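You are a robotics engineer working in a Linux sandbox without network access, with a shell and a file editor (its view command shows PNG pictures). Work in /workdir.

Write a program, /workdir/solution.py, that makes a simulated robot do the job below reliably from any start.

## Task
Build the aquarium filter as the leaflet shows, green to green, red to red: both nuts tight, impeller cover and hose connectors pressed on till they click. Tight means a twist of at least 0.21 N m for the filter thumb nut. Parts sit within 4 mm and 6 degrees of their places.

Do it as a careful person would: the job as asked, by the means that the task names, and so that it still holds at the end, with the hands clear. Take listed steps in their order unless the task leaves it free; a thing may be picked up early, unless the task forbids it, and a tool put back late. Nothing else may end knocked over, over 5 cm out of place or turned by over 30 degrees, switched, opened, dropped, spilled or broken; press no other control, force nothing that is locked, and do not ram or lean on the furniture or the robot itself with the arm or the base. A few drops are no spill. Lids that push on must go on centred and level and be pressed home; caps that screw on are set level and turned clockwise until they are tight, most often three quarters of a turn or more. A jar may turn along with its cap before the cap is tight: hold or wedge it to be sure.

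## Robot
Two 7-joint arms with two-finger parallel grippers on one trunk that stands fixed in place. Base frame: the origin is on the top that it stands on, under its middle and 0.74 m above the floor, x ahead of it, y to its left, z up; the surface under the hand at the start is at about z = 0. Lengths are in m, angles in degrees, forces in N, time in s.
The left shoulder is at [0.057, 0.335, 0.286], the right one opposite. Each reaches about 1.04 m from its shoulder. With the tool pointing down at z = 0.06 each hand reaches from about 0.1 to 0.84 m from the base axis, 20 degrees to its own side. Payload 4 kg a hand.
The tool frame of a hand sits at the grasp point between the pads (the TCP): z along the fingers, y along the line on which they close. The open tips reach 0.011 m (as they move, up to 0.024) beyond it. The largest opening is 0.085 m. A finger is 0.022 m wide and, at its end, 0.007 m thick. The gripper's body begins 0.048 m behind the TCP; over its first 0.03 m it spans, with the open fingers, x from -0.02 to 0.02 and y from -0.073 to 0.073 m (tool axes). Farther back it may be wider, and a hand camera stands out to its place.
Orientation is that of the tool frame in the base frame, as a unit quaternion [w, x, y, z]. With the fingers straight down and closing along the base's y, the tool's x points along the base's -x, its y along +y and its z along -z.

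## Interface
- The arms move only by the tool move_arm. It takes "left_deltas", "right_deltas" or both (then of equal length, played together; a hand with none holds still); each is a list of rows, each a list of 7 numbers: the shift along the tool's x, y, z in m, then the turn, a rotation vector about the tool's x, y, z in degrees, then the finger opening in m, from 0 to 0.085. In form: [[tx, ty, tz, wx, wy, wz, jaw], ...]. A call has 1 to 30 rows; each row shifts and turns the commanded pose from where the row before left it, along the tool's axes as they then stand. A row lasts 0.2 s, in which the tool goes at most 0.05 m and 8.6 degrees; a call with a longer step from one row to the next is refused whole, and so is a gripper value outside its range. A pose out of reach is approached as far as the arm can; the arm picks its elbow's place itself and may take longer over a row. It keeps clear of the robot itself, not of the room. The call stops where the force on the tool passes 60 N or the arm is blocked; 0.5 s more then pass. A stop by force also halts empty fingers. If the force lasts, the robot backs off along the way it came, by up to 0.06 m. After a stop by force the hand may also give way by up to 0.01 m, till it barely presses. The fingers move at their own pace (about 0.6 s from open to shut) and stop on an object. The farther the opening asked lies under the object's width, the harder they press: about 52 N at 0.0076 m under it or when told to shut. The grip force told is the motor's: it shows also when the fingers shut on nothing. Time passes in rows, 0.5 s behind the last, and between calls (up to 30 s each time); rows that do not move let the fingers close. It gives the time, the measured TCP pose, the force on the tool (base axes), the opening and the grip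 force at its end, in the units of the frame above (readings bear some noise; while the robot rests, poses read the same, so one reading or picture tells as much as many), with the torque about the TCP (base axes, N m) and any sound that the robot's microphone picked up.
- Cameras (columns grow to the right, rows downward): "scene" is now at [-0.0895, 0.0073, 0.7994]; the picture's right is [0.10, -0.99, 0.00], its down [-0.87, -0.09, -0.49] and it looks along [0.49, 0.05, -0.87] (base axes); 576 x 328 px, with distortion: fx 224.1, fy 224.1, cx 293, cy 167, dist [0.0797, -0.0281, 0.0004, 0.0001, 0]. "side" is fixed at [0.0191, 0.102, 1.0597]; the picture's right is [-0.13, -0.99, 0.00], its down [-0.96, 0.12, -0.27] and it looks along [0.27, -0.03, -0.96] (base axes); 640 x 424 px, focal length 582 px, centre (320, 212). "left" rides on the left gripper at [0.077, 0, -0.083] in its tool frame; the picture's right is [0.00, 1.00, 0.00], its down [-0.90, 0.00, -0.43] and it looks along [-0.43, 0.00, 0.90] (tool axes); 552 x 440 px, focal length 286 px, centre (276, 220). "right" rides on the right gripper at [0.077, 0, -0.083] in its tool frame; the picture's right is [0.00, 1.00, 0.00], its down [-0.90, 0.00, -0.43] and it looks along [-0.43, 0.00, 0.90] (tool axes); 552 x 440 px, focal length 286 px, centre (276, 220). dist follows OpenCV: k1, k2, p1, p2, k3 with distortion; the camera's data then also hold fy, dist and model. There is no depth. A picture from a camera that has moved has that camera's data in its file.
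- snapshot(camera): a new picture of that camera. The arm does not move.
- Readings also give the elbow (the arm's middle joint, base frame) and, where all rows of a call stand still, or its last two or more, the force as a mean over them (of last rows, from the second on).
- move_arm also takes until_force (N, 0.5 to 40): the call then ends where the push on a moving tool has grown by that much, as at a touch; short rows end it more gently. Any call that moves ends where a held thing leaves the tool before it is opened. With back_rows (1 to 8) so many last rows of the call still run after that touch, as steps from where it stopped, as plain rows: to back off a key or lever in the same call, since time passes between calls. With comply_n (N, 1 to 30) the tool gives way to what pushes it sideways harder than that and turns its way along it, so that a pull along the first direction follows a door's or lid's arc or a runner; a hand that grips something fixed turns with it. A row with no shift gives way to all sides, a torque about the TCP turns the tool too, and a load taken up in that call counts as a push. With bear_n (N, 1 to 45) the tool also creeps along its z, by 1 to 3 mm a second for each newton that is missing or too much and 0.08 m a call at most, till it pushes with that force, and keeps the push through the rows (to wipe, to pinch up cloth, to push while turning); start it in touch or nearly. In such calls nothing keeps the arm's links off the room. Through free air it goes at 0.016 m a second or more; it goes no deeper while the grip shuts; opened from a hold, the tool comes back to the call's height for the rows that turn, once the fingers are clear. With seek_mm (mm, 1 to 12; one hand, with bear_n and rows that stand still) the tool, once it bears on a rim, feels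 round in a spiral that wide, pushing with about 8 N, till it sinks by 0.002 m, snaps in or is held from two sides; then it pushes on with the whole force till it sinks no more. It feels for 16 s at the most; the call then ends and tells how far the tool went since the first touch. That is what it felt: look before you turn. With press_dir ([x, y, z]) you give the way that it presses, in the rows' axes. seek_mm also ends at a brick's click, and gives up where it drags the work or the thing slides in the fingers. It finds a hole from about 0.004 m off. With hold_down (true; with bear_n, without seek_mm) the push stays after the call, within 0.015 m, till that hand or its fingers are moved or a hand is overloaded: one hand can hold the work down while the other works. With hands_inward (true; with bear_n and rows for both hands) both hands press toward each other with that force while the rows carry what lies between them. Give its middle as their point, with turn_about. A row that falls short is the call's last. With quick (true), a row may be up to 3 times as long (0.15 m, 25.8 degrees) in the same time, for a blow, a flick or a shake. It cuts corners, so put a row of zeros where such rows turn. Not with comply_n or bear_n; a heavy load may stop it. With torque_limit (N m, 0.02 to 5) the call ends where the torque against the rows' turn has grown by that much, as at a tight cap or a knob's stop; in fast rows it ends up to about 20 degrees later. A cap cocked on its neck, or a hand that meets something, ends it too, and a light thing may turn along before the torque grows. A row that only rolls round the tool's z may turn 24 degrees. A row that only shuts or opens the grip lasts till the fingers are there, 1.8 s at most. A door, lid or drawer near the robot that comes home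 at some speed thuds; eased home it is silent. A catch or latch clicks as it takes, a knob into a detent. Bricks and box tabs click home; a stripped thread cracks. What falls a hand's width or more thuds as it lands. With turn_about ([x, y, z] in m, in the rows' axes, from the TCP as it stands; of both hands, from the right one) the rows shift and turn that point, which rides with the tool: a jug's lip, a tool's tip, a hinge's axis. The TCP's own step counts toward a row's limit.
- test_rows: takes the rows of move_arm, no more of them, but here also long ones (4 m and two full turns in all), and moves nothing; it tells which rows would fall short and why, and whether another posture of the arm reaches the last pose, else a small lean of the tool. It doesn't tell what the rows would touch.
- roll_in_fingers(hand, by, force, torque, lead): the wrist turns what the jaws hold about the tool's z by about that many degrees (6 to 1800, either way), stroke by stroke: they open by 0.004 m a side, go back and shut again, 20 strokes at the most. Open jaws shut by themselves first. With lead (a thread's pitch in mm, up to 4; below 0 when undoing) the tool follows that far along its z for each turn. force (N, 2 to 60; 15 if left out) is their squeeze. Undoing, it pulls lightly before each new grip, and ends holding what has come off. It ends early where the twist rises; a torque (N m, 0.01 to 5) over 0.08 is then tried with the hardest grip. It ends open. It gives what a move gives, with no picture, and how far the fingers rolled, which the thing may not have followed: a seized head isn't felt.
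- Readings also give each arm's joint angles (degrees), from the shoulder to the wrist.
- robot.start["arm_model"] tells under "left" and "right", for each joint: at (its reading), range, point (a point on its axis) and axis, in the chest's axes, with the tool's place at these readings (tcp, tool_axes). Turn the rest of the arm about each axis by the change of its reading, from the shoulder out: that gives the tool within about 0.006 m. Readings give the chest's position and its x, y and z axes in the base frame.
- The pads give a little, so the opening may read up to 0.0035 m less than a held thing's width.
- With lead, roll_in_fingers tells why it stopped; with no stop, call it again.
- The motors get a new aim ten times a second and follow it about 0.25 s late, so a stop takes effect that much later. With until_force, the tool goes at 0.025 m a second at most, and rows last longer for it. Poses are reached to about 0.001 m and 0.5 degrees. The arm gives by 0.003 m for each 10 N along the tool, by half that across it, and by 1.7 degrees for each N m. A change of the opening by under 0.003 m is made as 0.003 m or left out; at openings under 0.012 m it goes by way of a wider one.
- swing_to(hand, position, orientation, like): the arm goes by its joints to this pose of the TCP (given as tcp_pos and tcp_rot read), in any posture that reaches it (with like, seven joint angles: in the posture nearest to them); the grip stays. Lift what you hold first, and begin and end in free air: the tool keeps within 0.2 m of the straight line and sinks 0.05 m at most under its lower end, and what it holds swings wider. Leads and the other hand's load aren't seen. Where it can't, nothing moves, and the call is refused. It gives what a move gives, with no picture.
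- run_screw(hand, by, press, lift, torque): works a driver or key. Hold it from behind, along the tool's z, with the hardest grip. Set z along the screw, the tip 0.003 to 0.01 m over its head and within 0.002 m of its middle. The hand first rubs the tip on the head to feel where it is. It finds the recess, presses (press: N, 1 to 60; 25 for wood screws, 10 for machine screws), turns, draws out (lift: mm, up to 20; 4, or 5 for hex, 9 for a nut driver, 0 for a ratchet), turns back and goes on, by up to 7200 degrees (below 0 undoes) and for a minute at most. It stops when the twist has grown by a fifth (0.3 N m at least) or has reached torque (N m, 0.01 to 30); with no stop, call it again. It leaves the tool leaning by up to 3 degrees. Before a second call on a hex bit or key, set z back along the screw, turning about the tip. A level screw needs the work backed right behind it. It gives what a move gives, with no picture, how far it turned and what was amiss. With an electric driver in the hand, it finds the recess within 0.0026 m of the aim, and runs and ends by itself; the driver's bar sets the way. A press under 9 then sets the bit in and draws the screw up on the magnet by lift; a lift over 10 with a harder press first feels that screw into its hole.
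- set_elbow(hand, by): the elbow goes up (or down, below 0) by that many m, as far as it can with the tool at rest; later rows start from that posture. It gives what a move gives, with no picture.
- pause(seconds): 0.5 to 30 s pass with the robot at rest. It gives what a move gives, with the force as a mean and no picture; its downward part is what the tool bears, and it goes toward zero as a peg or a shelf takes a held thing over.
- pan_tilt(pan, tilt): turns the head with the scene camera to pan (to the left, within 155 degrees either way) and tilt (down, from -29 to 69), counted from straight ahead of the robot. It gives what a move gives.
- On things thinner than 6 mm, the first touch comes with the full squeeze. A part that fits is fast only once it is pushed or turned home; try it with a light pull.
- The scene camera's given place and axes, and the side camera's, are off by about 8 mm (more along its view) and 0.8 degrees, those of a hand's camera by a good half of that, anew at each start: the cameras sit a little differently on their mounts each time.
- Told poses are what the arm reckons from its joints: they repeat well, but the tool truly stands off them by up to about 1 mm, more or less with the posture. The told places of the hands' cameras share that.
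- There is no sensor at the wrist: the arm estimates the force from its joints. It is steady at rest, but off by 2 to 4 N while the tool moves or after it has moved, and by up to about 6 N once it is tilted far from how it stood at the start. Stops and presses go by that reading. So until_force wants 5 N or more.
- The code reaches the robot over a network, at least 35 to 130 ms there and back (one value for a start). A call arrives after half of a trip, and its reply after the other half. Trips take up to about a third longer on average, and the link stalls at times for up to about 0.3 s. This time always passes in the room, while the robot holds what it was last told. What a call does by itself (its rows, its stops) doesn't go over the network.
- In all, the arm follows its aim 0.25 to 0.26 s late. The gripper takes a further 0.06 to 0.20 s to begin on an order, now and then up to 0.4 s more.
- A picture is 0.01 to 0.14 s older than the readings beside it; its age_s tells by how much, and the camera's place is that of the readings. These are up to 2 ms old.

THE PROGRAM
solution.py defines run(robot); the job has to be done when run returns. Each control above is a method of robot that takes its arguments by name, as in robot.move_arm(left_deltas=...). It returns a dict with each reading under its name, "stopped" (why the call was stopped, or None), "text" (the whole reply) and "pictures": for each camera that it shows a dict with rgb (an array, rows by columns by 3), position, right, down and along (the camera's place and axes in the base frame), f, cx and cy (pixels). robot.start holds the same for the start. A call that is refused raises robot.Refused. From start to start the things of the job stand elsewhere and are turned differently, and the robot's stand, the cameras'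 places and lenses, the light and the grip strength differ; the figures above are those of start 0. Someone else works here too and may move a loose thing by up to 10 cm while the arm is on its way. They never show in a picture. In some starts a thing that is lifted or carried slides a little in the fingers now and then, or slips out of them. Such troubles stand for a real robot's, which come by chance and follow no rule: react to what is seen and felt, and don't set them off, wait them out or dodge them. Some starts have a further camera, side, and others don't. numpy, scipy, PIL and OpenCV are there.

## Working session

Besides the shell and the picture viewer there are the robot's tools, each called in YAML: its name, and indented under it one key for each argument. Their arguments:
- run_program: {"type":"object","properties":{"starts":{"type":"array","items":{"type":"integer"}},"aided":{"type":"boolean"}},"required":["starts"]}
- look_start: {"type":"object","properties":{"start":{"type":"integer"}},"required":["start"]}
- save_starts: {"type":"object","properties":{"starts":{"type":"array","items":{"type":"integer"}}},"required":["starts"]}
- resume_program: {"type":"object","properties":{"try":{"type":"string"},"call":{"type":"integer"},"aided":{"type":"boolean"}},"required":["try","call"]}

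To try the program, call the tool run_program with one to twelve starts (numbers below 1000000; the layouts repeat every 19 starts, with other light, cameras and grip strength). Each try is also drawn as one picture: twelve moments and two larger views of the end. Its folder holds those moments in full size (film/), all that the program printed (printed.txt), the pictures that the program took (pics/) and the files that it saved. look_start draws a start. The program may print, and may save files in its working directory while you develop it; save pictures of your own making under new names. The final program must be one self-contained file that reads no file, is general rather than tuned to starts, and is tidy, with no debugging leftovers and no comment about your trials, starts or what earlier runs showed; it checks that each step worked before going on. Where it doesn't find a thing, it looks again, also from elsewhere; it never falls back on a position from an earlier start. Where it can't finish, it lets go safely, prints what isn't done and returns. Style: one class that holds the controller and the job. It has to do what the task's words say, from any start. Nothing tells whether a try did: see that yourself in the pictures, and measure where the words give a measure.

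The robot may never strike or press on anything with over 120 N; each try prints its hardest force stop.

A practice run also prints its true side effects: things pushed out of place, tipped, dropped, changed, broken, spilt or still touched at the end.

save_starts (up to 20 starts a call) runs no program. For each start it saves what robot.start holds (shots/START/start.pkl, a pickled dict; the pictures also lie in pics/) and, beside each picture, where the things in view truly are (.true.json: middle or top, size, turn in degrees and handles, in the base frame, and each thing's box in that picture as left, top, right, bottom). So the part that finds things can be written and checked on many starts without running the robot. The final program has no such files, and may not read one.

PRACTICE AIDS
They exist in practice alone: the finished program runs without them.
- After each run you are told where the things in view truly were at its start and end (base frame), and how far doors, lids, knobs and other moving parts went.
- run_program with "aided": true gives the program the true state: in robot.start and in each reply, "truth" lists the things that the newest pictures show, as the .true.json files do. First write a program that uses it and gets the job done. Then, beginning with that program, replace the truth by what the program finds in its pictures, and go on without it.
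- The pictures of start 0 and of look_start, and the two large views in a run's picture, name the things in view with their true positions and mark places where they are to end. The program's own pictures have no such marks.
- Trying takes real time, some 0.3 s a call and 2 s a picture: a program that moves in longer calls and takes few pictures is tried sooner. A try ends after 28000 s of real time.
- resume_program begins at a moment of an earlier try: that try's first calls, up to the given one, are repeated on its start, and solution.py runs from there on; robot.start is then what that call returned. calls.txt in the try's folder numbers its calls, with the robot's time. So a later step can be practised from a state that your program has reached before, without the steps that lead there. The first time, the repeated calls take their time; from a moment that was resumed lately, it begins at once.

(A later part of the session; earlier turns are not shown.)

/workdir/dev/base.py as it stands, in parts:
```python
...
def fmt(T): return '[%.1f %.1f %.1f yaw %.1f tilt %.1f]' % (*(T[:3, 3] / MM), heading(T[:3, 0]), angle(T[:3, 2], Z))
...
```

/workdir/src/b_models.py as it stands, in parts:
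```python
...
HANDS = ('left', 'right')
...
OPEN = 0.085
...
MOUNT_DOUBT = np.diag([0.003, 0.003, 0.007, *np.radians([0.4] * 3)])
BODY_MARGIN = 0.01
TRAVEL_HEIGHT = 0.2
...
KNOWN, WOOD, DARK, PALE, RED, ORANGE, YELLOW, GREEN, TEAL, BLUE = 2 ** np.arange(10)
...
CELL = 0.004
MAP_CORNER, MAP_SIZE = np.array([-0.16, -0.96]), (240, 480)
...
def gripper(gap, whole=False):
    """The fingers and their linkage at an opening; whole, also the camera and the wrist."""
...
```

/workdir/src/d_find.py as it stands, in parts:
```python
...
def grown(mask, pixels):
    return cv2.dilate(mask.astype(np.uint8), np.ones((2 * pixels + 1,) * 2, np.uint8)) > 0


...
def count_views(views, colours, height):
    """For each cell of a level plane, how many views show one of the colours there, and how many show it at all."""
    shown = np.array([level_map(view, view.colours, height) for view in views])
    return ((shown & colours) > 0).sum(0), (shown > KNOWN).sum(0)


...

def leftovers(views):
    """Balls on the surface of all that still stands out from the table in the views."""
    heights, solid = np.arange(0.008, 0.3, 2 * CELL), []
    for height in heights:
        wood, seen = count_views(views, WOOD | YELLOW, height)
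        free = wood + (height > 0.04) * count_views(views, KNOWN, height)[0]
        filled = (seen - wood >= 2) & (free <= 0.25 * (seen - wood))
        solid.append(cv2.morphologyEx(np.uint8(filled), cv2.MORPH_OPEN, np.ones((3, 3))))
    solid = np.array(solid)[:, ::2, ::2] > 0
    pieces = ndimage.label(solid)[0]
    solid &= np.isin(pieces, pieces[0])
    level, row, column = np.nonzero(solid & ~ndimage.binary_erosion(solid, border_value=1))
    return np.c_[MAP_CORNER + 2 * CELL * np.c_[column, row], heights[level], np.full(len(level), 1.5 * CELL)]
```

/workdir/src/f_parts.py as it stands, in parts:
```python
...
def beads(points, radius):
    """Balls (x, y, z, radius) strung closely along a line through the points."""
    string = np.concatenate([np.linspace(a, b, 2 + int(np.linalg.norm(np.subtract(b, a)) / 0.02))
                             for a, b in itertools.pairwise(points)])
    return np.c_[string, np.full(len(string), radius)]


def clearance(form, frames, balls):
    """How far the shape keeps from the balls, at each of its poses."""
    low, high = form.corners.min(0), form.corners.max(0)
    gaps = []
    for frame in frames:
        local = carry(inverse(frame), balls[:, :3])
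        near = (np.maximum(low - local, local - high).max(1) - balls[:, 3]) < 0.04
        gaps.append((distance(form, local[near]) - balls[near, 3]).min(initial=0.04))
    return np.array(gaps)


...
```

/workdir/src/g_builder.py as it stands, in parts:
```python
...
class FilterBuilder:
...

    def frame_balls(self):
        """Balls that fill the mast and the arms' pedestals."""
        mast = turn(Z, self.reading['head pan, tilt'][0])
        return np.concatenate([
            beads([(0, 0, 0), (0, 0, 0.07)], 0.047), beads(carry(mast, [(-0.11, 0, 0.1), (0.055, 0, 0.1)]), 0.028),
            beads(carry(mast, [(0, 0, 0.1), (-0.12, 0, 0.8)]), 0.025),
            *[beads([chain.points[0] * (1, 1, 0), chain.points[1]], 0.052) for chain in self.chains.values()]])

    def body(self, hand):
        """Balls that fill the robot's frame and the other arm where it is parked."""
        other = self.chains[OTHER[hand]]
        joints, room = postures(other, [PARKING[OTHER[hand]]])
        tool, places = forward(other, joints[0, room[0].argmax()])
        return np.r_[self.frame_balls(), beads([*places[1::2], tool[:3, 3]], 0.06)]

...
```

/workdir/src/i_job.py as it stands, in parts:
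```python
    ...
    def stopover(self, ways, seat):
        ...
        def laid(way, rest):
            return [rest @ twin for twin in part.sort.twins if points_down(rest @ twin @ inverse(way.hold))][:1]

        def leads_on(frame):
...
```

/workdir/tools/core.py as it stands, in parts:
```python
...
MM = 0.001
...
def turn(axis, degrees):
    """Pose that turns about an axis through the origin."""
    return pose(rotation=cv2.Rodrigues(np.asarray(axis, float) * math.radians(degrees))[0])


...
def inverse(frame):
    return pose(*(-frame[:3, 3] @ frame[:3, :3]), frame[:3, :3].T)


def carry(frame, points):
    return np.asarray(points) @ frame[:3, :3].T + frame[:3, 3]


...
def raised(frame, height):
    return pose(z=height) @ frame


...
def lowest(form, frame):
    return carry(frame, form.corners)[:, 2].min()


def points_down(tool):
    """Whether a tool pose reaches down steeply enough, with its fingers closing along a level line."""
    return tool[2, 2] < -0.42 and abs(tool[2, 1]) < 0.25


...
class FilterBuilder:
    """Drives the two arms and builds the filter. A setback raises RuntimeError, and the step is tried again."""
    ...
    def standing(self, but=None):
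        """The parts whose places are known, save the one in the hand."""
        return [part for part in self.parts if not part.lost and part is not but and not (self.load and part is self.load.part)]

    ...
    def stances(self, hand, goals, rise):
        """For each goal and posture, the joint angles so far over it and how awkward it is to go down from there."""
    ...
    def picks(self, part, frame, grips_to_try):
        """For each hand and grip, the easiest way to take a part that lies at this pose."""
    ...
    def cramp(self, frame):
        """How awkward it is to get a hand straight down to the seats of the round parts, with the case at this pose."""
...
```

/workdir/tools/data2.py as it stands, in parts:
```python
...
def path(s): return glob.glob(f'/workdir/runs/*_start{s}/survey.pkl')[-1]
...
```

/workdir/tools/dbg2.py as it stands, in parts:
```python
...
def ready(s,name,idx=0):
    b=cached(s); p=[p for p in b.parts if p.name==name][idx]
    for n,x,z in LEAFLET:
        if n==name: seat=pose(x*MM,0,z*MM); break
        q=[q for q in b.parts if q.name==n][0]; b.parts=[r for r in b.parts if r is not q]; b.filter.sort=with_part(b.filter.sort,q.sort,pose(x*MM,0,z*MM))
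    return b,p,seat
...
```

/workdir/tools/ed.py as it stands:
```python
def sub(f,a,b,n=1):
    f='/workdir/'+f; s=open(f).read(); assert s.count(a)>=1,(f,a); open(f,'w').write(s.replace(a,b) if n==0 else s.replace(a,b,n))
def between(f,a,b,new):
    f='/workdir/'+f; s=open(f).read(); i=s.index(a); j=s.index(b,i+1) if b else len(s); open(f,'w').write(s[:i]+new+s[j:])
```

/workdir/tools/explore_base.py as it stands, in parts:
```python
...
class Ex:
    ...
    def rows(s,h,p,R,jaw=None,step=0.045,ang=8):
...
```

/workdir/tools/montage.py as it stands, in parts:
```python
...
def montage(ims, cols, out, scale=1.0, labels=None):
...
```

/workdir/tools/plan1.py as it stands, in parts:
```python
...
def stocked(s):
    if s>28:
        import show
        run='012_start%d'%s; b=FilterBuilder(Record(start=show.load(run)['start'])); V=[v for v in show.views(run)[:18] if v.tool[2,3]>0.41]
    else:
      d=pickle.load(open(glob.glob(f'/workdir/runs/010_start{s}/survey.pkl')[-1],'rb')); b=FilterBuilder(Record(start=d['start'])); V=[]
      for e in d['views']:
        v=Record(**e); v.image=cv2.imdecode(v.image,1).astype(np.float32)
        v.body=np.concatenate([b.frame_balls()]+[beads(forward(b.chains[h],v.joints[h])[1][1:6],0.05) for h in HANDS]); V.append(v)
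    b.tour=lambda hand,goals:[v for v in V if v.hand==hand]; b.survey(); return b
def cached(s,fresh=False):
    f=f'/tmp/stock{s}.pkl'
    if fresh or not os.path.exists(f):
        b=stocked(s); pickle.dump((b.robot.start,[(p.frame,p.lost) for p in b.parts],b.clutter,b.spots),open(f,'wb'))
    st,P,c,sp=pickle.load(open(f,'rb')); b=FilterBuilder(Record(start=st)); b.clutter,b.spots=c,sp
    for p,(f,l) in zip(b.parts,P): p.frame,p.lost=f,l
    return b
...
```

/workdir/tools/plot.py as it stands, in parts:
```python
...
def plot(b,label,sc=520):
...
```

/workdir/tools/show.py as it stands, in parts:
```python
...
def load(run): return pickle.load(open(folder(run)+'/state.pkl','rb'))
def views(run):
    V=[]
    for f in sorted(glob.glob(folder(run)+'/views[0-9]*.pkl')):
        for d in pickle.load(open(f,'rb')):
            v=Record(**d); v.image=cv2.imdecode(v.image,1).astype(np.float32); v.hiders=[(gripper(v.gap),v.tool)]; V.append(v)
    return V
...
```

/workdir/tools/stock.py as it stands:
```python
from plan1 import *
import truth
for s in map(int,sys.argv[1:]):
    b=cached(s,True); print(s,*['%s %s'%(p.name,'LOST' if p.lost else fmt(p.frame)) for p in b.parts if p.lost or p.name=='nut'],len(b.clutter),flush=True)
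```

```bash
cd /workdir && cat tools/ed.py tools/lib.py tools/plot.py tools/build.py; cat dev/model.py | head -40
```

```text
def sub(f,a,b,n=1):
    f='/workdir/'+f; s=open(f).read(); assert s.count(a)>=1,(f,a); open(f,'w').write(s.replace(a,b) if n==0 else s.replace(a,b,n))
def between(f,a,b,new):
    f='/workdir/'+f; s=open(f).read(); i=s.index(a); j=s.index(b,i+1) if b else len(s); open(f,'w').write(s[:i]+new+s[j:])
import glob,os,sys,pickle,json
sys.path.insert(0,'/workdir/tools')
from montage import montage
SRC=''.join(open(f).read() for f in sorted(glob.glob('/workdir/src/[a-y]_*.py')))
if open('/workdir/tools/core.py').read()!=SRC: open('/workdir/tools/core.%d'%os.getpid(),'w').write(SRC); os.rename('/workdir/tools/core.%d'%os.getpid(),'/workdir/tools/core.py')
from core import *
import core
def draw(view,items,scale=2,crop=None,gain=1.3,hiders=True):
    im=np.clip(view.image[...,::-1],0,255)/255.; im=(255*im**(1/gain)).astype(np.uint8)
    pts=[]
    for form,frame in items:
        p=probe(form,frame,view,view.hiders if hiders else [],2)
        if p is not None: pts.append((p.pixels,(p.weight*(np.abs(p.offset)<0.8)).max(1)))
    x0,y0,x1,y1=0,0,im.shape[1],im.shape[0]
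    if crop and pts:
        a=np.concatenate([p for p,_ in pts]); c=(a.min(0)+a.max(0))/2; h=max(a.max(0)-a.min(0))/2+12
        x0,y0=c-h; scale=crop/(2*h); size=(crop,crop)
    else: size=(int(x1*scale),int(y1*scale))
    im=cv2.warpAffine(im,np.array([[scale,0,-x0*scale],[0,scale,-y0*scale]]),size,flags=cv2.INTER_CUBIC)
    for p,w in pts:
        for q,k in zip(p,w): cv2.circle(im,tuple(np.rint((q-[x0,y0])*scale*16).astype(int)),16,(0,255,0) if k>0.4 else (255,0,255),-1,cv2.LINE_AA,4)
    return im
from plan1 import *
def plot(b,label,sc=520):
    im=np.full((int(.95*sc),int(1.8*sc),3),255,np.uint8); P=lambda p:(int((.9-p[1])*sc),int((.75-p[0])*sc))
    for s in b.spots: cv2.circle(im,P(s),1,(200,200,200),-1)
    for c in b.clutter[np.argsort(b.clutter[:,2])]: cv2.circle(im,P(c),2,(150,int(max(0,220-c[2]*900)),220),-1)
    for c in b.frame_balls():
        if c[2]<0.13: cv2.circle(im,P(c),int(c[3]*sc),(90,90,90),1)
    for p in b.standing():
        col={'red connector':(0,0,255),'green connector':(0,170,0),'nut':(0,0,0),'impeller':(0,200,220),'cover':(255,0,255)}.get(p.name,(200,120,0))
        for q in carry(p.frame,p.sort.form.edges[:,0]): im[P(q)[::-1]]=col
    cv2.putText(im,label,(5,20),0,.7,(0,0,0),2); return im
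if __name__=='__main__':
    ims=[plot(cached(int(s)),s,390) for s in sys.argv[1:]]
    montage(ims,2,'/workdir/view/a.png',1,['']*len(ims))
import glob,sys
src=''.join(open(f).read() for f in sorted(glob.glob('/workdir/src/[a-y]_*.py')))
if len(sys.argv)>1:
    for f in sys.argv[1:]: src+='\n\n'+open(f).read()
else: src+=open('/workdir/src/z_run.py').read()
open('/workdir/solution.py','w').write(src); compile(src,'solution.py','exec'); print(len(src.splitlines()),'lines')
ARM_MODEL = {'left': {'at': [43.18, 36.5, -4.49, 43.54, 2.68, 100.03, 133.74], 'range': [[-175.0, 175.0], [-126.0, 126.0], [-175.0, 175.0], [2.0, 145.0], [-175.0, 175.0], [-117.0, 117.0], [-175.0, 175.0]], 'point': [[0.06, 0.33, -0.1283], [0.0637, 0.3339, 0.0], [0.1593, 0.2529, 0.1691], [0.2459, 0.1629, 0.3386], [0.383, 0.0102, 0.3752], [0.4549, -0.0654, 0.3936], [0.4548, -0.0656, 0.2261]], 'axis': [[0.0, 0.0, -1.0], [0.6843, 0.7292, 0.0], [0.4338, -0.407, 0.8038], [0.7281, 0.6839, -0.0466], [0.6801, -0.7121, 0.1742], [0.7232, 0.6906, -0.0005], [-0.0003, -0.0003, -1.0]], 'slides': [False, False, False, False, False, False, False], 'tcp': [0.4547, -0.0656, 0.0841], 'tool_axes': [[-1.0, 0.0011, 0.0003], [0.0011, 1.0, -0.0003], [-0.0003, -0.0003, -1.0]]}, 'right': {'at': [-33.22, 22.7, 10.73, 85.13, -4.32, 72.55, -135.59], 'range': [[-175.0, 175.0], [-126.0, 126.0], [-175.0, 175.0], [2.0, 145.0], [-175.0, 175.0], [-117.0, 117.0], [-175.0, 175.0]], 'point': [[0.06, -0.33, -0.1283], [0.0571, -0.3345, 0.0], [0.1215, -0.3843, 0.1941], [0.1938, -0.4242, 0.3877], [0.3401, -0.5587, 0.3249], [0.4124, -0.6293, 0.2931], [0.4126, -0.6292, 0.1257]], 'axis': [[0.0, 0.0, 1.0], [0.5478, 0.8366, 0.0], [-0.3229, 0.2114, -0.9225], [0.6819, 0.7279, -0.0718], [-0.6814, 0.6679, 0.2994], [0.7, 0.7141, 0.0001], [-0.0004, 0.0002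, 1.0]], 'slides': [False, False, False, False, False, False, False], 'tcp': [0.4127, -0.6293, -0.0164], 'tool_axes': [[-1.0, 0.0002, -0.0004], [0.0002, 1.0, -0.0002], [0.0004, -0.0002, -1.0]]}}
```

```bash
cd /workdir && python3 - <<'E'
import sys; sys.path.insert(0,'/workdir/tools')
from ed import *
sub('src/i_job.py','''            return [rest @ twin for twin in part.sort.twins if points_down(rest @ twin @ inverse(way.hold))][:1]
''','''            tools = [rest @ twin @ inverse(way.hold) for twin in part.sort.twins]
            return [tool @ way.hold for tool in tools if points_down(tool) and lowest(gripper(way.gap, True), tool) > 0][:1]
''')
E
export OMP_NUM_THREADS=1; (python3 tools/plan1.py 19 20 21 22 23 24 25 26 27 28 > /tmp/p1.txt &) ; time python3 tools/plan1.py 29 30 31 32 33 34 35 36 37 > /tmp/p2.txt; sleep 5; cat /tmp/p1.txt /tmp/p2.txt
```

```text
19 cramp 1.2|impel r0 1.3+6.8|cover l0 1.7+2.4|grid l0 3.7+2.3|grid r15 2.7+2.3|carbo l0 1.6+2.2|blue  l0 2.2+2.5|black l0 1.2+3.1|lid l0 1.4+1.4|nut l0 1.2+2.2|nut l0 1.2+3.1|red c (r60 2.0 t0) l0 1.8+1.3|green (l0 1.2 t101) (l60 1.6 t0) l0 1.2+1.5
20 cramp 1.2|impel r0 2.2+6.8|cover l0 1.7+2.4|grid r15 2.8+2.3|grid r30 3.3+2.5|carbo r0 1.3+2.2|blue  r0 1.7+2.1|black l15 2.6+2.3|lid l0 1.2+1.4|nut l0 2.5+2.2|nut r0 2.2+2.3|red c (l100 1.9 t101) (r60 1.7 t0) l0 1.7+1.3|green (l0 1.4 t101) (l60 1.9 t0) l0 1.2+1.6 6s
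21 cramp 2.8|impel r0 2.5+8.0|cover (r45 1.1 t0) r0 3.2+3.5|grid r15 4.8+2.3|grid r15 4.5+2.3|carbo r0 2.1+2.7|blue  (l45 2.3 t0) r15 2.3+2.2 4s|black r0 1.2+2.2|lid r0 1.6+1.6|nut r0 1.3+3.9|nut r0 1.2+2.3|red c (r120 1.3 t101) (r60 1.3 t0) r0 1.2+1.7 8s|green (r120 3.2 t101) (l60 2.5 t0) r0 3.5+1.4 6s
22 cramp 1.2|impel l0 1.9+6.7|cover l0 1.2+2.4|grid r15 2.8+2.4|grid r15 2.9+2.4|carbo r0 2.2+2.4|blue  r0 1.2+2.3|black r15 2.5+2.3|lid l0 1.9+2.0|nut l0 1.4+2.2|nut r0 2.3+2.2|red c (r0 1.1 t101) (r60 2.1 t0) l0 2.3+1.3|green (l60 1.3 t0) l0 1.5+2.4
23 cramp 1.2|impel (r105 5.5 t76) (r55 3.8 t0) r0 1.2+8.5 4s|cover (l20 2.0 t0) l0 2.0+2.5 3s|grid r0 1.8+3.1|grid r0 1.3+2.4|carbo l0 1.8+2.2|blue  l0 1.7+2.1|black l0 1.2+2.1|lid l0 1.9+1.6|nut r0 3.2+3.9|nut l0 4.8+2.2|red c (r60 6.9 t0) r0 3.9+2.3|green (r80 1.1 t101) (r60 2.2 t0) r0 2.1+1.3
24 cramp 1.2|impel r0 1.7+8.4|cover l0 1.9+2.5|grid r0 1.7+2.9|grid r0 1.2+2.3|carbo l0 1.7+2.2|blue  l15 3.5+2.1|black r0 1.9+2.2|lid r0 1.6+1.8|nut l0 4.4+2.3|nut l0 2.6+3.5|red c (l0 1.5 t101) (l60 1.4 t0) l0 3.1+1.3|green (l15 2.0 t101) (r60 2.3 t0) l0 1.2+1.4 3s
25 cramp 1.2|impel r0 1.3+7.2|cover (l20 3.8 t0) l0 2.0+2.5 5s|grid r0 2.1+2.2|grid r15 2.2+2.3|carbo l15 3.6+2.5|blue  l0 1.1+2.2|black l0 1.2+2.2|lid l0 1.5+1.5|nut l0 1.2+2.2|nut r0 4.0+2.2|red c (l60 2.2 t0) l0 2.0+1.3|green (l0 1.2 t101) (l40 3.5 t0) l0 2.4+1.3
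26 cramp 1.2|impel r0 1.3+7.6|cover l0 2.2+2.5|grid r0 2.1+2.2|grid r15 2.5+2.2|carbo r0 3.9+2.5|blue  r0 1.2+2.1|black l0 1.8+2.1|lid l0 1.3+1.6|nut r0 2.0+3.2|nut l0 2.0+2.3|red c (l15 1.4 t101) (l40 2.7 t0) l0 1.2+1.3 29s|green (r60 2.3 t0) l0 1.8+1.3
29 cramp 1.2|impel l0 5.8+6.8|cover l0 1.1+2.5|grid r0 1.7+3.4|grid r0 1.2+2.6|carbo r15 2.5+3.1|blue  r0 1.2+2.9|black l0 1.7+2.1|lid l0 1.2+1.5|nut l0 3.3+2.3|nut ***NOPICK 5s|red c (r60 2.0 t0) l0 1.2+1.3|green (l15 1.3 t101) (r60 2.2 t0) r0 3.2+1.3
30 cramp 1.2|impel ***NOPICK 4s|cover (r45 1.0 t0) l0 1.7+2.5|grid r15 3.4+2.9|grid r0 1.4+2.2|carbo l0 2.4+2.2|blue  r0 1.7+2.3|black l0 1.7+2.5|lid l0 1.4+1.5|nut l0 1.7+2.3|nut l0 4.3+2.7|red c (l0 2.2 t101) (r60 1.7 t0) l0 1.8+1.3 3s|green (r40 2.6 t0) l0 1.8+1.3
31 cramp 3.0|impel l0 2.4+7.0|cover l0 1.2+2.5|grid r15 3.1+2.6|grid r15 2.2+2.5|carbo r0 1.2+2.3|blue  r0 1.5+2.2|black l0 1.7+2.6|lid r0 1.6+1.5|nut r0 2.9+2.2|nut l0 1.7+3.3|red c (l40 2.9 t0) l0 1.2+1.3|green (l60 1.3 t0) l0 3.4+1.3
32 cramp 3.4|impel r0 1.4+9.2|cover (r45 1.6 t0) r0 2.8+4.8|grid l0 1.7+2.3|grid l0 1.2+2.2|carbo l0 1.3+3.2|blue  l0 3.0+2.1|black l0 1.3+2.1|lid r0 2.4+3.5|nut r0 1.2+4.1|nut r0 3.2+3.1|red c (l0 5.5 t101) (r60 2.9 t0) r0 2.9+3.1 10s|green ***NOPICK
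33 cramp 1.2|impel l0 1.9+6.8|cover (l20 1.3 t0) l0 1.5+2.5|grid l0 2.5+2.2|grid r0 1.9+2.2|carbo r0 1.3+2.4|blue  r0 1.4+2.1|black (r45 1.4 t0) r0 1.2+2.1 3s|lid r0 1.1+1.5|nut r0 1.2+3.2|nut l0 1.7+2.4|red c (r15 2.3 t101) (l40 2.5 t0) r0 1.7+1.4 22s|green (r60 1.0 t0) l0 3.6+1.3
34 cramp 1.2|impel r0 2.7+7.8|cover r0 1.2+3.4|grid r0 1.4+2.2|grid r15 2.2+2.8|carbo l0 2.7+2.3|blue  r0 1.9+2.1|black l0 1.8+2.6|lid l0 1.3+1.5|nut r0 2.5+3.6|nut l0 1.7+2.6|red c (l15 1.2 t101) (l60 1.4 t0) r0 2.1+1.6 4s|green (l80 4.6 t101) (r60 1.2 t0) l0 1.7+1.3 3s
35 cramp 1.2|impel l0 1.7+6.7|cover l0 2.6+2.5|grid r0 1.7+3.1|grid r0 2.1+2.5|carbo l0 1.8+2.2|blue  r0 1.9+2.7|black l0 1.6+2.3|lid l30 3.3+1.7|nut l0 2.5+2.3|nut l0 1.5+2.7|red c (r60 3.3 t0) r0 1.6+2.2|green (r120 1.3 t101) (r60 1.6 t0) r0 1.1+1.3 4s
36 cramp 1.2|impel r0 1.2+6.8|cover l0 4.9+2.4|grid r15 3.4+2.4|grid r0 1.2+2.4|carbo l0 1.8+2.5|blue  l0 1.2+2.9|black l0 1.2+3.4|lid l15 2.4+1.4|nut (l20 1.2 t0) l0 1.6+2.2|nut l0 1.2+3.2|red c (l60 2.2 t0) l0 1.2+1.3|green (r40 4.9 t0) l0 1.2+1.9
37 cramp 1.2|impel l0 1.6+6.7|cover l0 2.3+2.5|grid r0 2.6+2.3|grid r15 2.5+2.2|carbo l15 3.5+2.4|blue  l0 1.2+2.1|black l0 1.1+2.3|lid r0 1.6+1.7|nut l0 2.4+2.3|nut l0 1.4+2.5|red c (r40 2.7 t0) l0 3.4+1.3|green (l100 1.9 t101) (r60 2.3 t0) l0 1.2+1.3
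real	2m23.258s
user	2m20.691s
sys	0m1.314s
```

```bash
cd /workdir && export OMP_NUM_THREADS=1; cat /tmp/p1.txt | tail -2; python3 tools/dbg2.py "29:nut:1" "30:impeller" "32:green connector"; python3 tools/plot.py 29 30 32 27
```

```text
25 cramp 1.2|impel r0 1.3+7.2|cover (l20 3.8 t0) l0 2.0+2.5 5s|grid r0 2.1+2.2|grid r15 2.2+2.3|carbo l15 3.6+2.5|blue  l0 1.1+2.2|black l0 1.2+2.2|lid l0 1.5+1.5|nut l0 1.2+2.2|nut r0 4.0+2.2|red c (l60 2.2 t0) l0 2.0+1.3|green (l0 1.2 t101) (l40 3.5 t0) l0 2.4+1.3
26 cramp 1.2|impel r0 1.3+7.6|cover l0 2.2+2.5|grid r0 2.1+2.2|grid r15 2.5+2.2|carbo r0 3.9+2.5|blue  r0 1.2+2.1|black l0 1.8+2.1|lid l0 1.3+1.6|nut r0 2.0+3.2|nut l0 2.0+2.3|red c (l15 1.4 t101) (l40 2.7 t0) l0 1.2+1.3 29s|green (r60 2.3 t0) l0 1.8+1.3
29 nut [154.0 -251.2 0.0 yaw 0.0 tilt 0.0]
   l 0 True toolz [ 0. -0. -1.] x [ 0.  1. -0.] cost 4.0 {'parts': 9, 'body0': 9, 'body': 0}
   l 0 True toolz [ 0. -0. -1.] x [1. 0. 0.] cost 3.1 {'parts': 3, 'body0': 9, 'body': 7}
   r 55 False toolz [-0.71  0.41 -0.57] x [-0.5  0.3  0.8] cost 1.6 {'parts': -2, 'body0': 32, 'body': 32}
   r 45 False toolz [-0.61  0.35 -0.71] x [-0.6  0.4  0.7] cost 2.3 {'parts': -4, 'body0': 25, 'body': 25}
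   r 35 False toolz [-0.5   0.29 -0.82] x [-0.7  0.4  0.6] cost 3.0 {'parts': -7, 'body0': 18, 'body': 17}
   r 35 False toolz [-0.5   0.29 -0.82] x [ 0.7 -0.4 -0.6] cost 2.7 {'parts': -7, 'body0': 18, 'body': 17}
   r 45 False toolz [-0.61  0.35 -0.71] x [ 0.6 -0.4 -0.7] cost 1.5 {'parts': -7, 'body0': 25, 'body': 25}
   r 55 False toolz [-0.41  0.71 -0.57] x [-0.3  0.5  0.8] cost 2.6 {'parts': 13, 'body0': -3, 'body': -3}
30 impeller [76.8 -27.1 0.0 yaw 175.9 tilt 0.0]
   l 55 False toolz [-0.82  0.06 -0.57] x [-0.6  0.   0.8] cost 0.9 {'parts': -7, 'body0': 13, 'body': -12}
   r 55 False toolz [-0.82  0.06 -0.57] x [-0.6  0.   0.8] cost 1.0 {'parts': -7, 'body0': 13, 'body': -12}
   l 20 False toolz [-0.15  0.31 -0.94] x [ 0.4 -0.8 -0.3] cost 0.2 {'parts': -4, 'body0': -4, 'body': -6}
   l 20 False toolz [-0.15  0.31 -0.94] x [-0.4  0.8  0.3] cost 0.9 {'parts': 0, 'body0': -4, 'body': -6}
   l 35 False toolz [-0.25  0.52 -0.82] x [-0.4  0.7  0.6] cost 1.5 {'parts': -11, 'body0': 4, 'body': -6}
   l 35 False toolz [-0.25  0.52 -0.82] x [ 0.4 -0.7 -0.6] cost 0.6 {'parts': -11, 'body0': 4, 'body': -6}
   l 45 False toolz [-0.71  0.05 -0.71] x [-0.7  0.1  0.7] cost 0.8 {'parts': -13, 'body0': 7, 'body': -10}
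   r 45 False toolz [-0.71  0.05 -0.71] x [-0.7  0.1  0.7] cost 0.8 {'parts': -13, 'body0': 7, 'body': -10}
32 green connector [157.4 -308.8 15.8 yaw 149.4 tilt 101.2]
   l 100 False toolz [-0.02  0.01 -1.  ] x [ 0.9 -0.5 -0. ] cost 4.0 {'parts': -12, 'body0': 0, 'body': -5}
   l 15 False toolz [-0.29 -0.13 -0.95] x [ 0.4  0.9 -0.3] cost 0.5 {'parts': -20, 'body0': 21, 'body': 13}
   l 15 False toolz [-0.29 -0.13 -0.95] x [-0.4 -0.9  0.3] cost 0.3 {'parts': -20, 'body0': 21, 'body': 13}
   l 15 False toolz [-0.29 -0.13 -0.95] x [ 0.4  0.9 -0.3] cost 0.5 {'parts': -20, 'body0': 23, 'body': 15}
   l 15 False toolz [-0.29 -0.13 -0.95] x [-0.4 -0.9  0.3] cost 0.3 {'parts': -20, 'body0': 23, 'body': 15}
   l 0 False toolz [-0.4  -0.34 -0.85] x [ 0.4  0.8 -0.5] cost 0.4 {'parts': -23, 'body0': 32, 'body': 26}
   r 0 False toolz [-0.4  -0.34 -0.85] x [ 0.4  0.8 -0.5] cost 2.0 {'parts': -23, 'body0': 32, 'body': 32}
   l 0 False toolz [-0.4  -0.34 -0.85] x [-0.4 -0.8  0.5] cost 0.4 {'parts': -23, 'body0': 32, 'body': 26}
```

View /workdir/view/a.png

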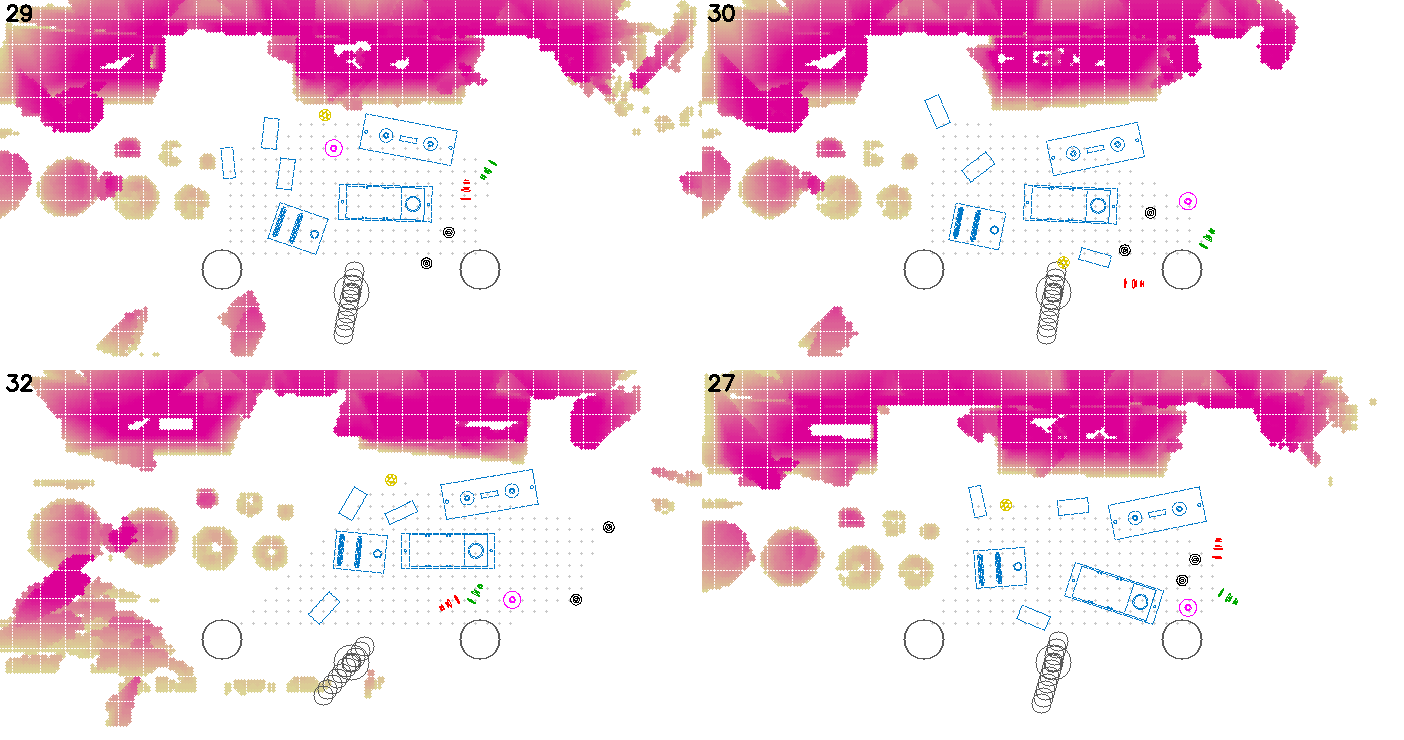

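```bash
cd /workdir && export OMP_NUM_THREADS=1; cat /tmp/p1.txt | tail -2 | cut -c1-400; pkill -f plan1.py; python3 - <<'E'
import sys; sys.path.insert(0,'/workdir/tools')
from ed import *
sub('src/b_models.py','BODY_MARGIN = 0.01','BODY_MARGIN = 0.002')
between('src/g_builder.py','    def frame_balls(self):','    def body(self, hand):','''    def frame_balls(self):
        """Balls that fill the mast and the arms' pedestals."""
        pedestals = [beads([chain.points[0] * (1, 1, 0), chain.points[1]], 0.052) for chain in self.chains.values()]
        return np.concatenate([mast(self.reading['head pan, tilt'][0]), *pedestals])

''')
sub('src/f_parts.py','def clearance(','''def mast(pan):
    """Balls that fill the mast: its foot, the plate on that, and the leaning pole, which turn with the head."""
    plate, pole = carry(turn(Z, pan), [[(-0.11, 0, 0.1), (0.055, 0, 0.1)], [(0, 0, 0.1), (-0.12, 0, 0.8)]])
    return np.r_[beads([0 * Z, 0.03 * Z], 0.049), beads([0.05 * Z, 0.08 * Z], 0.038), beads(plate, 0.028), beads(pole, 0.025)]


def clearance(''')
E
cat > /tmp/t1.py <<'E'
import sys; sys.path.insert(0,'/workdir/tools')
from dbg2 import *
b,p,seat=ready(30,'impeller')
for pan in (-80,40,60,80):
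    b.reading['head pan, tilt']=[pan,60]; b.bodies={h:b.body(h) for h in HANDS}
    print(pan,[(w.hand,w.grip.lean,w.grip.fits,round(w.cost,1)) for w in b.picks(p,p.frame,p.sort.grips)])
b=cached(32)
for name in ('red connector','green connector'):
    p=[q for q in b.parts if q.name==name][0]
    print(name,[(w.hand,w.grip.lean,w.grip.width,round(w.cost,1)) for w in b.picks(p,p.frame,p.sort.grips)])
b.parts=[q for q in b.parts if q.name!='red connector']
print(name,[(w.hand,w.grip.lean,w.grip.width,round(w.cost,1)) for w in b.picks(p,p.frame,p.sort.grips)])
b,p,seat=ready(29,'nut',1)
print([(w.hand,w.grip.lean,w.grip.width,round(w.cost,1)) for w in b.picks(p,p.frame,p.sort.grips)])
for s in (27,32,21,31): b=cached(s); t=time.time(); print(s,fmt(b.filter.frame),b.cramp(b.filter.frame),time.time()-t)
E
python3 /tmp/t1.py
```

```text
26 cramp 1.2|impel r0 1.3+7.6|cover l0 2.2+2.5|grid r0 2.1+2.2|grid r15 2.5+2.2|carbo r0 3.9+2.5|blue  r0 1.2+2.1|black l0 1.8+2.1|lid l0 1.3+1.6|nut r0 2.0+3.2|nut l0 2.0+2.3|red c (l15 1.4 t101) (l40 2.7 t0) l0 1.2+1.3 29s|green (r60 2.3 t0) l0 1.8+1.3
27 cramp inf|impel l0 1.7+8.1|cover (r35 10.6 t0) l0 1.9+3.4 5s|grid l0 3.6+2.3|grid l15 3.0+2.3|carbo l0 1.2+2.3|blue  l0 1.4+2.2|black l45 15.1+3.8|lid l15 3.3+1.6|nut (l45 1.6 t90) (l55 1.4 t90) (l55 1.4 t90) 85s|nut l0 4.7+2.2|red c (r60 1.6 t0) l0 1.3+1.5|green (r40 3.1 t0) r0 3.9+2.4
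-80 [('right', 45, False, np.float64(13.0)), ('right', 45, False, np.float64(13.6))]
40 [('left', 0, True, np.float64(20.1)), ('right', 0, True, np.float64(20.9))]
60 []
80 []
red connector [('left', 0, 0.048, np.float64(2.5)), ('right', 0, 0.048, np.float64(3.6)), ('left', 0, 0.048, np.float64(4.5)), ('left', 60, 0.023600000000000003, np.float64(7.2)), ('left', 60, 0.023600000000000003, np.float64(7.7)), ('right', 60, 0.023600000000000003, np.float64(8.7)), ('right', 60, 0.023600000000000003, np.float64(9.1))]
green connector []
green connector []
[('left', 0, 0.027, np.float64(9.6))]
27 [177.0 -156.5 0.0 yaw -108.0 tilt 0.0] inf 0.3758509159088135
32 [286.6 -249.3 0.0 yaw -89.9 tilt 0.0] 3.413858115551615 0.13523364067077637
21 [59.1 -687.9 0.0 yaw 63.5 tilt 0.0] 2.8443228870614288 0.1283416748046875
31 [209.2 21.7 0.0 yaw 21.8 tilt 0.0] 1.654512521897106 0.2940390110015869
```

```bash
cd /workdir && export OMP_NUM_THREADS=1; cat > /tmp/t1.py <<'E'
import sys; sys.path.insert(0,'/workdir/tools')
from dbg2 import *
import dbg2
def why2(b,p,top=8,only=None):
    print(p.name,fmt(p.frame)); rows=[]
    for grip in p.sort.grips:
        if only is not None and grip.fits!=only: continue
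        for k,t in enumerate([p.frame@t@grip.frame for t in p.sort.twins]):
            if not points_down(t): continue
            t2=raised(t,max(0,MM-lowest(gripper(grip.width),t))); whole=gripper(min(OPEN,grip.width+.008),True)
            if lowest(whole,t2)<0: continue
            fr=[raised(t2,h) for h in (0,.02,.05,.1,.17)]
            c=[b.stances(h,[t2],0.16)[1].min() for h in HANDS]
            P=min((clearance(whole,fr,np.pad(carry(q.frame,q.sort.skin),((0,0),(0,1)))).min(),q.name) for q in b.standing(p))
            B=clearance(whole,fr,b.frame_balls())
            rows.append((min(P[0],B.min())-(0.05 if min(c)>20 else 0),grip.lean,grip.width,'toolz',t2[:3,2].round(2),'x',t2[:3,0].round(1),'cost',np.round(c,1),P[1],round(P[0]/MM),'body',(B/MM).round()))
    for r in sorted(rows,key=lambda r:-r[0])[:top]: print('  ',*r[1:])
if __name__=='__main__':
  b,p,seat=ready(30,'impeller')
  b.reading['head pan, tilt']=[70,60]; b.bodies={h:b.body(h) for h in HANDS}
  why2(b,p,6,True); why2(b,p,5,False)
  b=cached(32); b.parts=[q for q in b.parts if q.name not in('red connector',)]
  why2(b,[q for q in b.parts if q.name=='green connector'][0],10)
  for q in b.parts: print(q.name,fmt(q.frame))
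E
python3 /tmp/t1.py
```

```text
impeller [76.8 -27.1 0.0 yaw 175.9 tilt 0.0]
   0 0.026000000000000002 toolz [ 0. -0. -1.] x [ 1.  -0.1  0. ] cost [3.1 4.1] carbon cartridge -4 body [ 9.  9. 11. 13. 19.]
   0 0.026000000000000002 toolz [ 0. -0. -1.] x [ 0.4 -0.9  0. ] cost [2.9 4.2] carbon cartridge 19 body [-12.  -6.  -0.  -5.  -9.]
   0 0.026000000000000002 toolz [ 0. -0. -1.] x [-0.4  0.9 -0. ] cost [3.3 3.9] carbon cartridge 19 body [-12.  -6.  -0.  -5.  -9.]
   0 0.026000000000000002 toolz [ 0. -0. -1.] x [ 0.6  0.8 -0. ] cost [3.2 3.9] carbon cartridge 5 body [-22. -19. -15.  -8.   3.]
   0 0.026000000000000002 toolz [ 0. -0. -1.] x [-0.6 -0.8  0. ] cost [3.  4.2] carbon cartridge 5 body [-22. -19. -15.  -8.  -5.]
   0 0.026000000000000002 toolz [ 0. -0. -1.] x [-1.   0.1 -0. ] cost [3.1 4.1] carbon cartridge -4 body [-31. -34. -38. -36. -29.]
impeller [76.8 -27.1 0.0 yaw 175.9 tilt 0.0]
   20 0.028 toolz [-0.15  0.31 -0.94] x [-0.4  0.8  0.3] cost [0.9 inf] carbon cartridge 0 body [ 3.  3.  5. 10. 13.]
   20 0.028 toolz [-0.15  0.31 -0.94] x [ 0.4 -0.8 -0.3] cost [0.2 inf] carbon cartridge -4 body [ 4.  3. 18. 21. 13.]
   55 0.028 toolz [-0.82  0.06 -0.57] x [-0.6  0.   0.8] cost [0.9 1. ] carbon cartridge -7 body [18. 23. 29. 40. 40.]
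   55 0.028 toolz [-0.46 -0.68 -0.57] x [-0.3 -0.5  0.8] cost [inf  2.] case -2 body [-3. -9. -4. 26. 32.]
   55 0.028 toolz [-0.46 -0.68 -0.57] x [ 0.3  0.5 -0.8] cost [inf 1.5] case -5 body [-3. -9. -4. 26. 32.]
green connector [157.4 -308.8 15.8 yaw 149.4 tilt 101.2]
   100 0.023600000000000003 toolz [-0.02  0.01 -1.  ] x [ 0.9 -0.5 -0. ] cost [ 4. inf] case 17 body [10. 10. 10. 10. 10.]
   15 0.048 toolz [-0.29 -0.13 -0.95] x [-0.4 -0.9  0.3] cost [0.3 inf] case -16 body [23. 23. 23. 24. 25.]
   15 0.048 toolz [-0.29 -0.13 -0.95] x [ 0.4  0.9 -0.3] cost [0.5 inf] case -16 body [23. 23. 23. 24. 25.]
   15 0.048 toolz [-0.29 -0.13 -0.95] x [ 0.4  0.9 -0.3] cost [0.5 inf] case -16 body [21. 22. 21. 22. 23.]
   15 0.048 toolz [-0.29 -0.13 -0.95] x [-0.4 -0.9  0.3] cost [0.3 inf] case -16 body [21. 22. 21. 22. 23.]
   0 0.048 toolz [-0.4  -0.34 -0.85] x [ 0.4  0.8 -0.5] cost [0.4 2. ] case -19 body [32. 33. 32. 33. 33.]
   0 0.048 toolz [-0.4  -0.34 -0.85] x [-0.4 -0.8  0.5] cost [0.4 2.4] case -19 body [32. 33. 32. 33. 33.]
   15 0.048 toolz [-0.48 -0.54 -0.69] x [ 0.2  0.7 -0.7] cost [0.4 1. ] case -19 body [35. 35. 35. 36. 36.]
   15 0.048 toolz [-0.48 -0.54 -0.69] x [-0.2 -0.7  0.7] cost [0.4 1.5] case -19 body [35. 35. 35. 36. 36.]
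   15 0.048 toolz [-0.48 -0.54 -0.69] x [ 0.2  0.7 -0.7] cost [0.4 1. ] case -19 body [35. 35. 34. 35. 35.]
case [286.6 -249.3 0.0 yaw -89.9 tilt 0.0]
lid [430.8 -355.2 0.0 yaw -80.5 tilt 0.0]
carbon cartridge [384.2 -128.9 0.0 yaw 25.6 tilt 0.1]
blue foam [139.5 68.6 -0.3 yaw 47.5 tilt 0.0]
black foam [407.0 -5.2 -0.3 yaw 59.3 tilt 0.0]
stand [283.1 -23.7 0.0 yaw -95.7 tilt 0.0]
grid [287.6 25.5 5.0 yaw -95.6 tilt 1.3]
grid [283.7 -21.4 5.0 yaw -95.1 tilt 2.2]
cover [160.6 -413.4 0.0 yaw -90.0 tilt 0.0]
nut [347.0 -661.1 0.0 yaw -0.0 tilt 0.0]
nut [161.0 -577.2 0.0 yaw -0.0 tilt 0.0]
impeller [468.3 -103.3 0.0 yaw -9.9 tilt 0.0]
green connector [157.4 -308.8 15.8 yaw 149.4 tilt 101.2]
```

```bash
cd /workdir && grep -n "stock\|=====\|pick\|TRUTH" runs/015_start55/log.txt | head -12 | cut -c1-900; cat > /tmp/t2.py <<'E'
import sys; sys.path.insert(0,'/workdir/tools')
from plan1 import *
import show
st=show.load('015_start55'); b=FilterBuilder(Record(start=st['start'])); print(b.reading['head pan, tilt'])
c=st['clutter']; print(len(c)); 
m=(c[:,0]<0.42)&(abs(c[:,1])<0.3); print(c[m][:20], m.sum())
E
python3 /tmp/t2.py
```

```text
3:===== survey #2
62:stock 30s case [242.6 49.3 0.0 yaw -3.6 tilt 0.1]; lid [460.2 -191.8 0.0 yaw -89.6 tilt 0.0]; carbon cartridge [191.4 -182.2 0.0 yaw -103.2 tilt 0.0]; blue foam [271.3 -97.7 -0.3 yaw 89.6 tilt 0.0]; black foam [441.8 215.7 -0.3 yaw -65.1 tilt 0.0]; stand [201.8 223.1 0.0 yaw -90.9 tilt 0.0]; grid [202.1 272.8 5.0 yaw -90.8 tilt 1.6]; grid [202.0 227.4 5.0 yaw -90.6 tilt 1.3]; cover [167.4 -250.3 0.0 yaw -0.0 tilt 0.0]; nut [265.5 -352.2 0.0 yaw -0.0 tilt 0.0]; nut [269.9 -274.8 0.0 yaw -0.0 tilt 0.0]; impeller [361.3 139.5 0.0 yaw -107.6 tilt 0.0]; red connector [327.6 -200.0 15.8 yaw -5.3 tilt 98.0]; green connector [159.9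 -26.8 15.8 yaw 138.6 tilt 99.1];
63:===== make_room #58
64:pick case left lean 20 fits False cost 1.3 cpu 43
79:   TRUTH #71 filter case now [0.276, 0.028, 0.06] -4.0 0 was [0.242, 0.049, 0.06]
87:===== impeller #76
88:pick impeller left lean 0 fits True cost 1.4 cpu 46
128:   TRUTH #104 filter impeller now [0.347, 0.024, 0.054] -64.0 0 was [0.361, 0.139, 0.022]
136:===== cover #108
137:pick cover left lean 0 fits True cost 4.5 cpu 50
177:   TRUTH #138 impeller cover now [0.346, 0.023, 0.077] -103.0 0 was [0.167, -0.251, 0.017]
181:===== grid #140
[5.1, 68.8]
21699
[[-0.096 -0.04   0.008  0.006]
 [-0.088 -0.04   0.008  0.006]
 [-0.096 -0.032  0.008  0.006]
 [-0.072  0.048  0.008  0.006]
 [-0.064  0.048  0.008  0.006]
 [-0.072  0.056  0.008  0.006]
 [-0.064  0.056  0.008  0.006]
 [-0.08   0.064  0.008  0.006]
 [-0.072  0.064  0.008  0.006]
 [-0.08   0.072  0.008  0.006]
 [-0.072  0.072  0.008  0.006]
 [-0.064  0.072  0.008  0.006]
 [-0.08   0.08   0.008  0.006]
 [-0.072  0.08   0.008  0.006]
 [-0.064  0.08   0.008  0.006]
 [-0.08   0.088  0.008  0.006]
 [-0.072  0.088  0.008  0.006]
 [-0.056  0.088  0.008  0.006]
 [-0.08   0.096  0.008  0.006]
 [-0.072  0.096  0.008  0.006]] 2159
```

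```bash
cd /workdir && cat > /tmp/t2.py <<'E'
import sys; sys.path.insert(0,'/workdir/tools')
from plot import *
import show
st=show.load('015_start55'); b=FilterBuilder(Record(start=st['start'])); b.clutter=st['clutter']; b.spots=st['spots']
b2=cached(36)
for p,q in zip(b.parts,b2.parts): p.frame,p.lost=q.frame,q.lost
montage([plot(b,'55',390),plot(b2,'36',390)],2,'/workdir/view/a.png',1,['',''])
print(b.cramp(b.filter.frame))
E
python3 /tmp/t2.py
```

```text
inf
```

View /workdir/view/a.png

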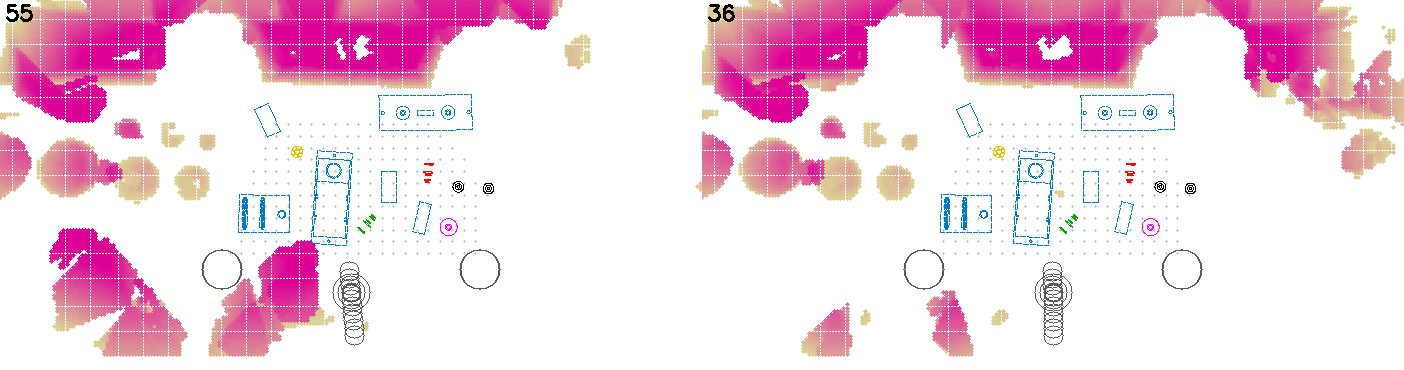

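```bash
cd /workdir && export OMP_NUM_THREADS=1; python3 - <<'E'
import sys; sys.path.insert(0,'/workdir/tools')
from ed import *
between('src/d_find.py','def leftovers(views):',None,'''def leftovers(views):
    """Balls on the surface of all else that stands on the table ahead of the robot and shows in the views."""
    heights, solid = np.arange(0.008, 0.3, 2 * CELL), []
    support = np.broadcast_to(MAP_CORNER[0] + CELL * np.arange(MAP_SIZE[0]) > 0, MAP_SIZE[::-1])
    for level, height in enumerate(heights):
        wood, seen = count_views(views, WOOD | YELLOW, height)
        free = wood + (height > 0.04) * count_views(views, KNOWN, height)[0]
        filled = (seen - wood >= 2) & (free <= 0.25 * (seen - wood))
        solid.append(support & (cv2.morphologyEx(np.uint8(filled), cv2.MORPH_OPEN, np.ones((3, 3))) > 0))
        support = grown(solid[-1], level % 2)
    solid = np.array(solid)[:, ::2, ::2]
    level, row, column = np.nonzero(solid & ~ndimage.binary_erosion(solid, border_value=1))
    return np.c_[MAP_CORNER + 2 * CELL * np.c_[column, row], heights[level], np.full(len(level), 1.5 * CELL)]
''')
sub('tools/plan1.py',"run='012_start%d'%s;","run=('012_start%d' if s<38 else '015_start%d')%s;")
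E
(python3 tools/stock.py 55 32 29 21 23 25 27 19 20 22 > /tmp/p1.txt &); python3 tools/stock.py 36 24 26 28 30 31 33 34 35 37; sleep 20; cat /tmp/p1.txt;  python3 tools/plot.py 55 32 29 21 23 25
```

```text
36 nut [266.6 -352.5 0.0 yaw 0.0 tilt 0.0] nut [271.0 -275.2 0.0 yaw 0.0 tilt 0.0] 18935
24 nut [176.6 -225.1 0.0 yaw 0.0 tilt 0.0] nut [286.0 -304.5 0.0 yaw 0.0 tilt 0.0] 25050
26 nut [408.7 -325.5 0.0 yaw -0.0 tilt 0.0] nut [179.3 -131.6 0.0 yaw 0.0 tilt 0.0] 18832
28 nut [343.6 -297.1 0.0 yaw -0.0 tilt 0.0] nut [160.1 -128.1 0.0 yaw -0.0 tilt 0.0] 15031
30 nut [204.2 -250.3 0.0 yaw 0.0 tilt 0.0] nut [108.3 -184.0 0.0 yaw -0.0 tilt 0.0] 22144
31 nut [332.7 -367.5 0.0 yaw -0.0 tilt 0.0] nut [324.2 -258.4 0.0 yaw 0.0 tilt 0.0] 13581
33 nut [425.4 -351.6 0.0 yaw -0.0 tilt 0.0] nut [291.9 -243.2 0.0 yaw -0.0 tilt 0.0] 15988
34 nut [382.9 -353.5 0.0 yaw 0.0 tilt 0.0] nut [274.3 -252.7 0.0 yaw 0.0 tilt 0.0] 18955
35 nut [204.5 -272.6 0.0 yaw 0.0 tilt 0.0] nut [396.4 -233.3 0.0 yaw 0.0 tilt 0.0] 14565
37 nut [322.2 -279.1 0.0 yaw 0.0 tilt 0.0] nut [181.4 -205.0 0.0 yaw 0.0 tilt 0.0] 14504
55 nut [265.5 -352.2 0.0 yaw -0.0 tilt 0.0] nut [269.9 -274.8 0.0 yaw -0.0 tilt 0.0] 15690
32 nut [347.0 -661.1 0.0 yaw -0.0 tilt 0.0] nut [161.0 -577.2 0.0 yaw -0.0 tilt 0.0] 17649
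29 nut [74.8 -193.8 0.0 yaw 0.0 tilt 0.0] nut [154.0 -251.2 0.0 yaw 0.0 tilt 0.0] 24826
21 nut [308.0 -603.0 0.0 yaw 0.0 tilt 0.0] nut [247.2 -677.8 0.0 yaw 0.0 tilt 0.0] 29675
23 nut [338.4 -395.6 0.0 yaw 0.0 tilt 0.0] nut [221.0 -336.8 0.0 yaw 0.0 tilt 0.0] 17399
25 nut [308.7 -198.5 0.0 yaw -0.0 tilt 0.0] nut [329.5 143.1 0.0 yaw -0.0 tilt 0.0] 13701
27 nut [264.2 -364.2 0.0 yaw -0.0 tilt 0.0] nut [210.3 -331.5 0.0 yaw -0.0 tilt 0.0] 23067
19 nut [261.9 -268.1 0.0 yaw -0.0 tilt 0.0] nut [227.7 -202.1 0.0 yaw -0.0 tilt 0.0] 13842
20 nut [115.7 -20.9 0.0 yaw 0.0 tilt 0.0] nut [385.4 -228.8 0.0 yaw 0.0 tilt 0.0] 13420
22 nut [267.7 -110.5 0.0 yaw -0.0 tilt 0.0] nut [318.9 -91.4 0.0 yaw -0.0 tilt 0.0] 24048
```

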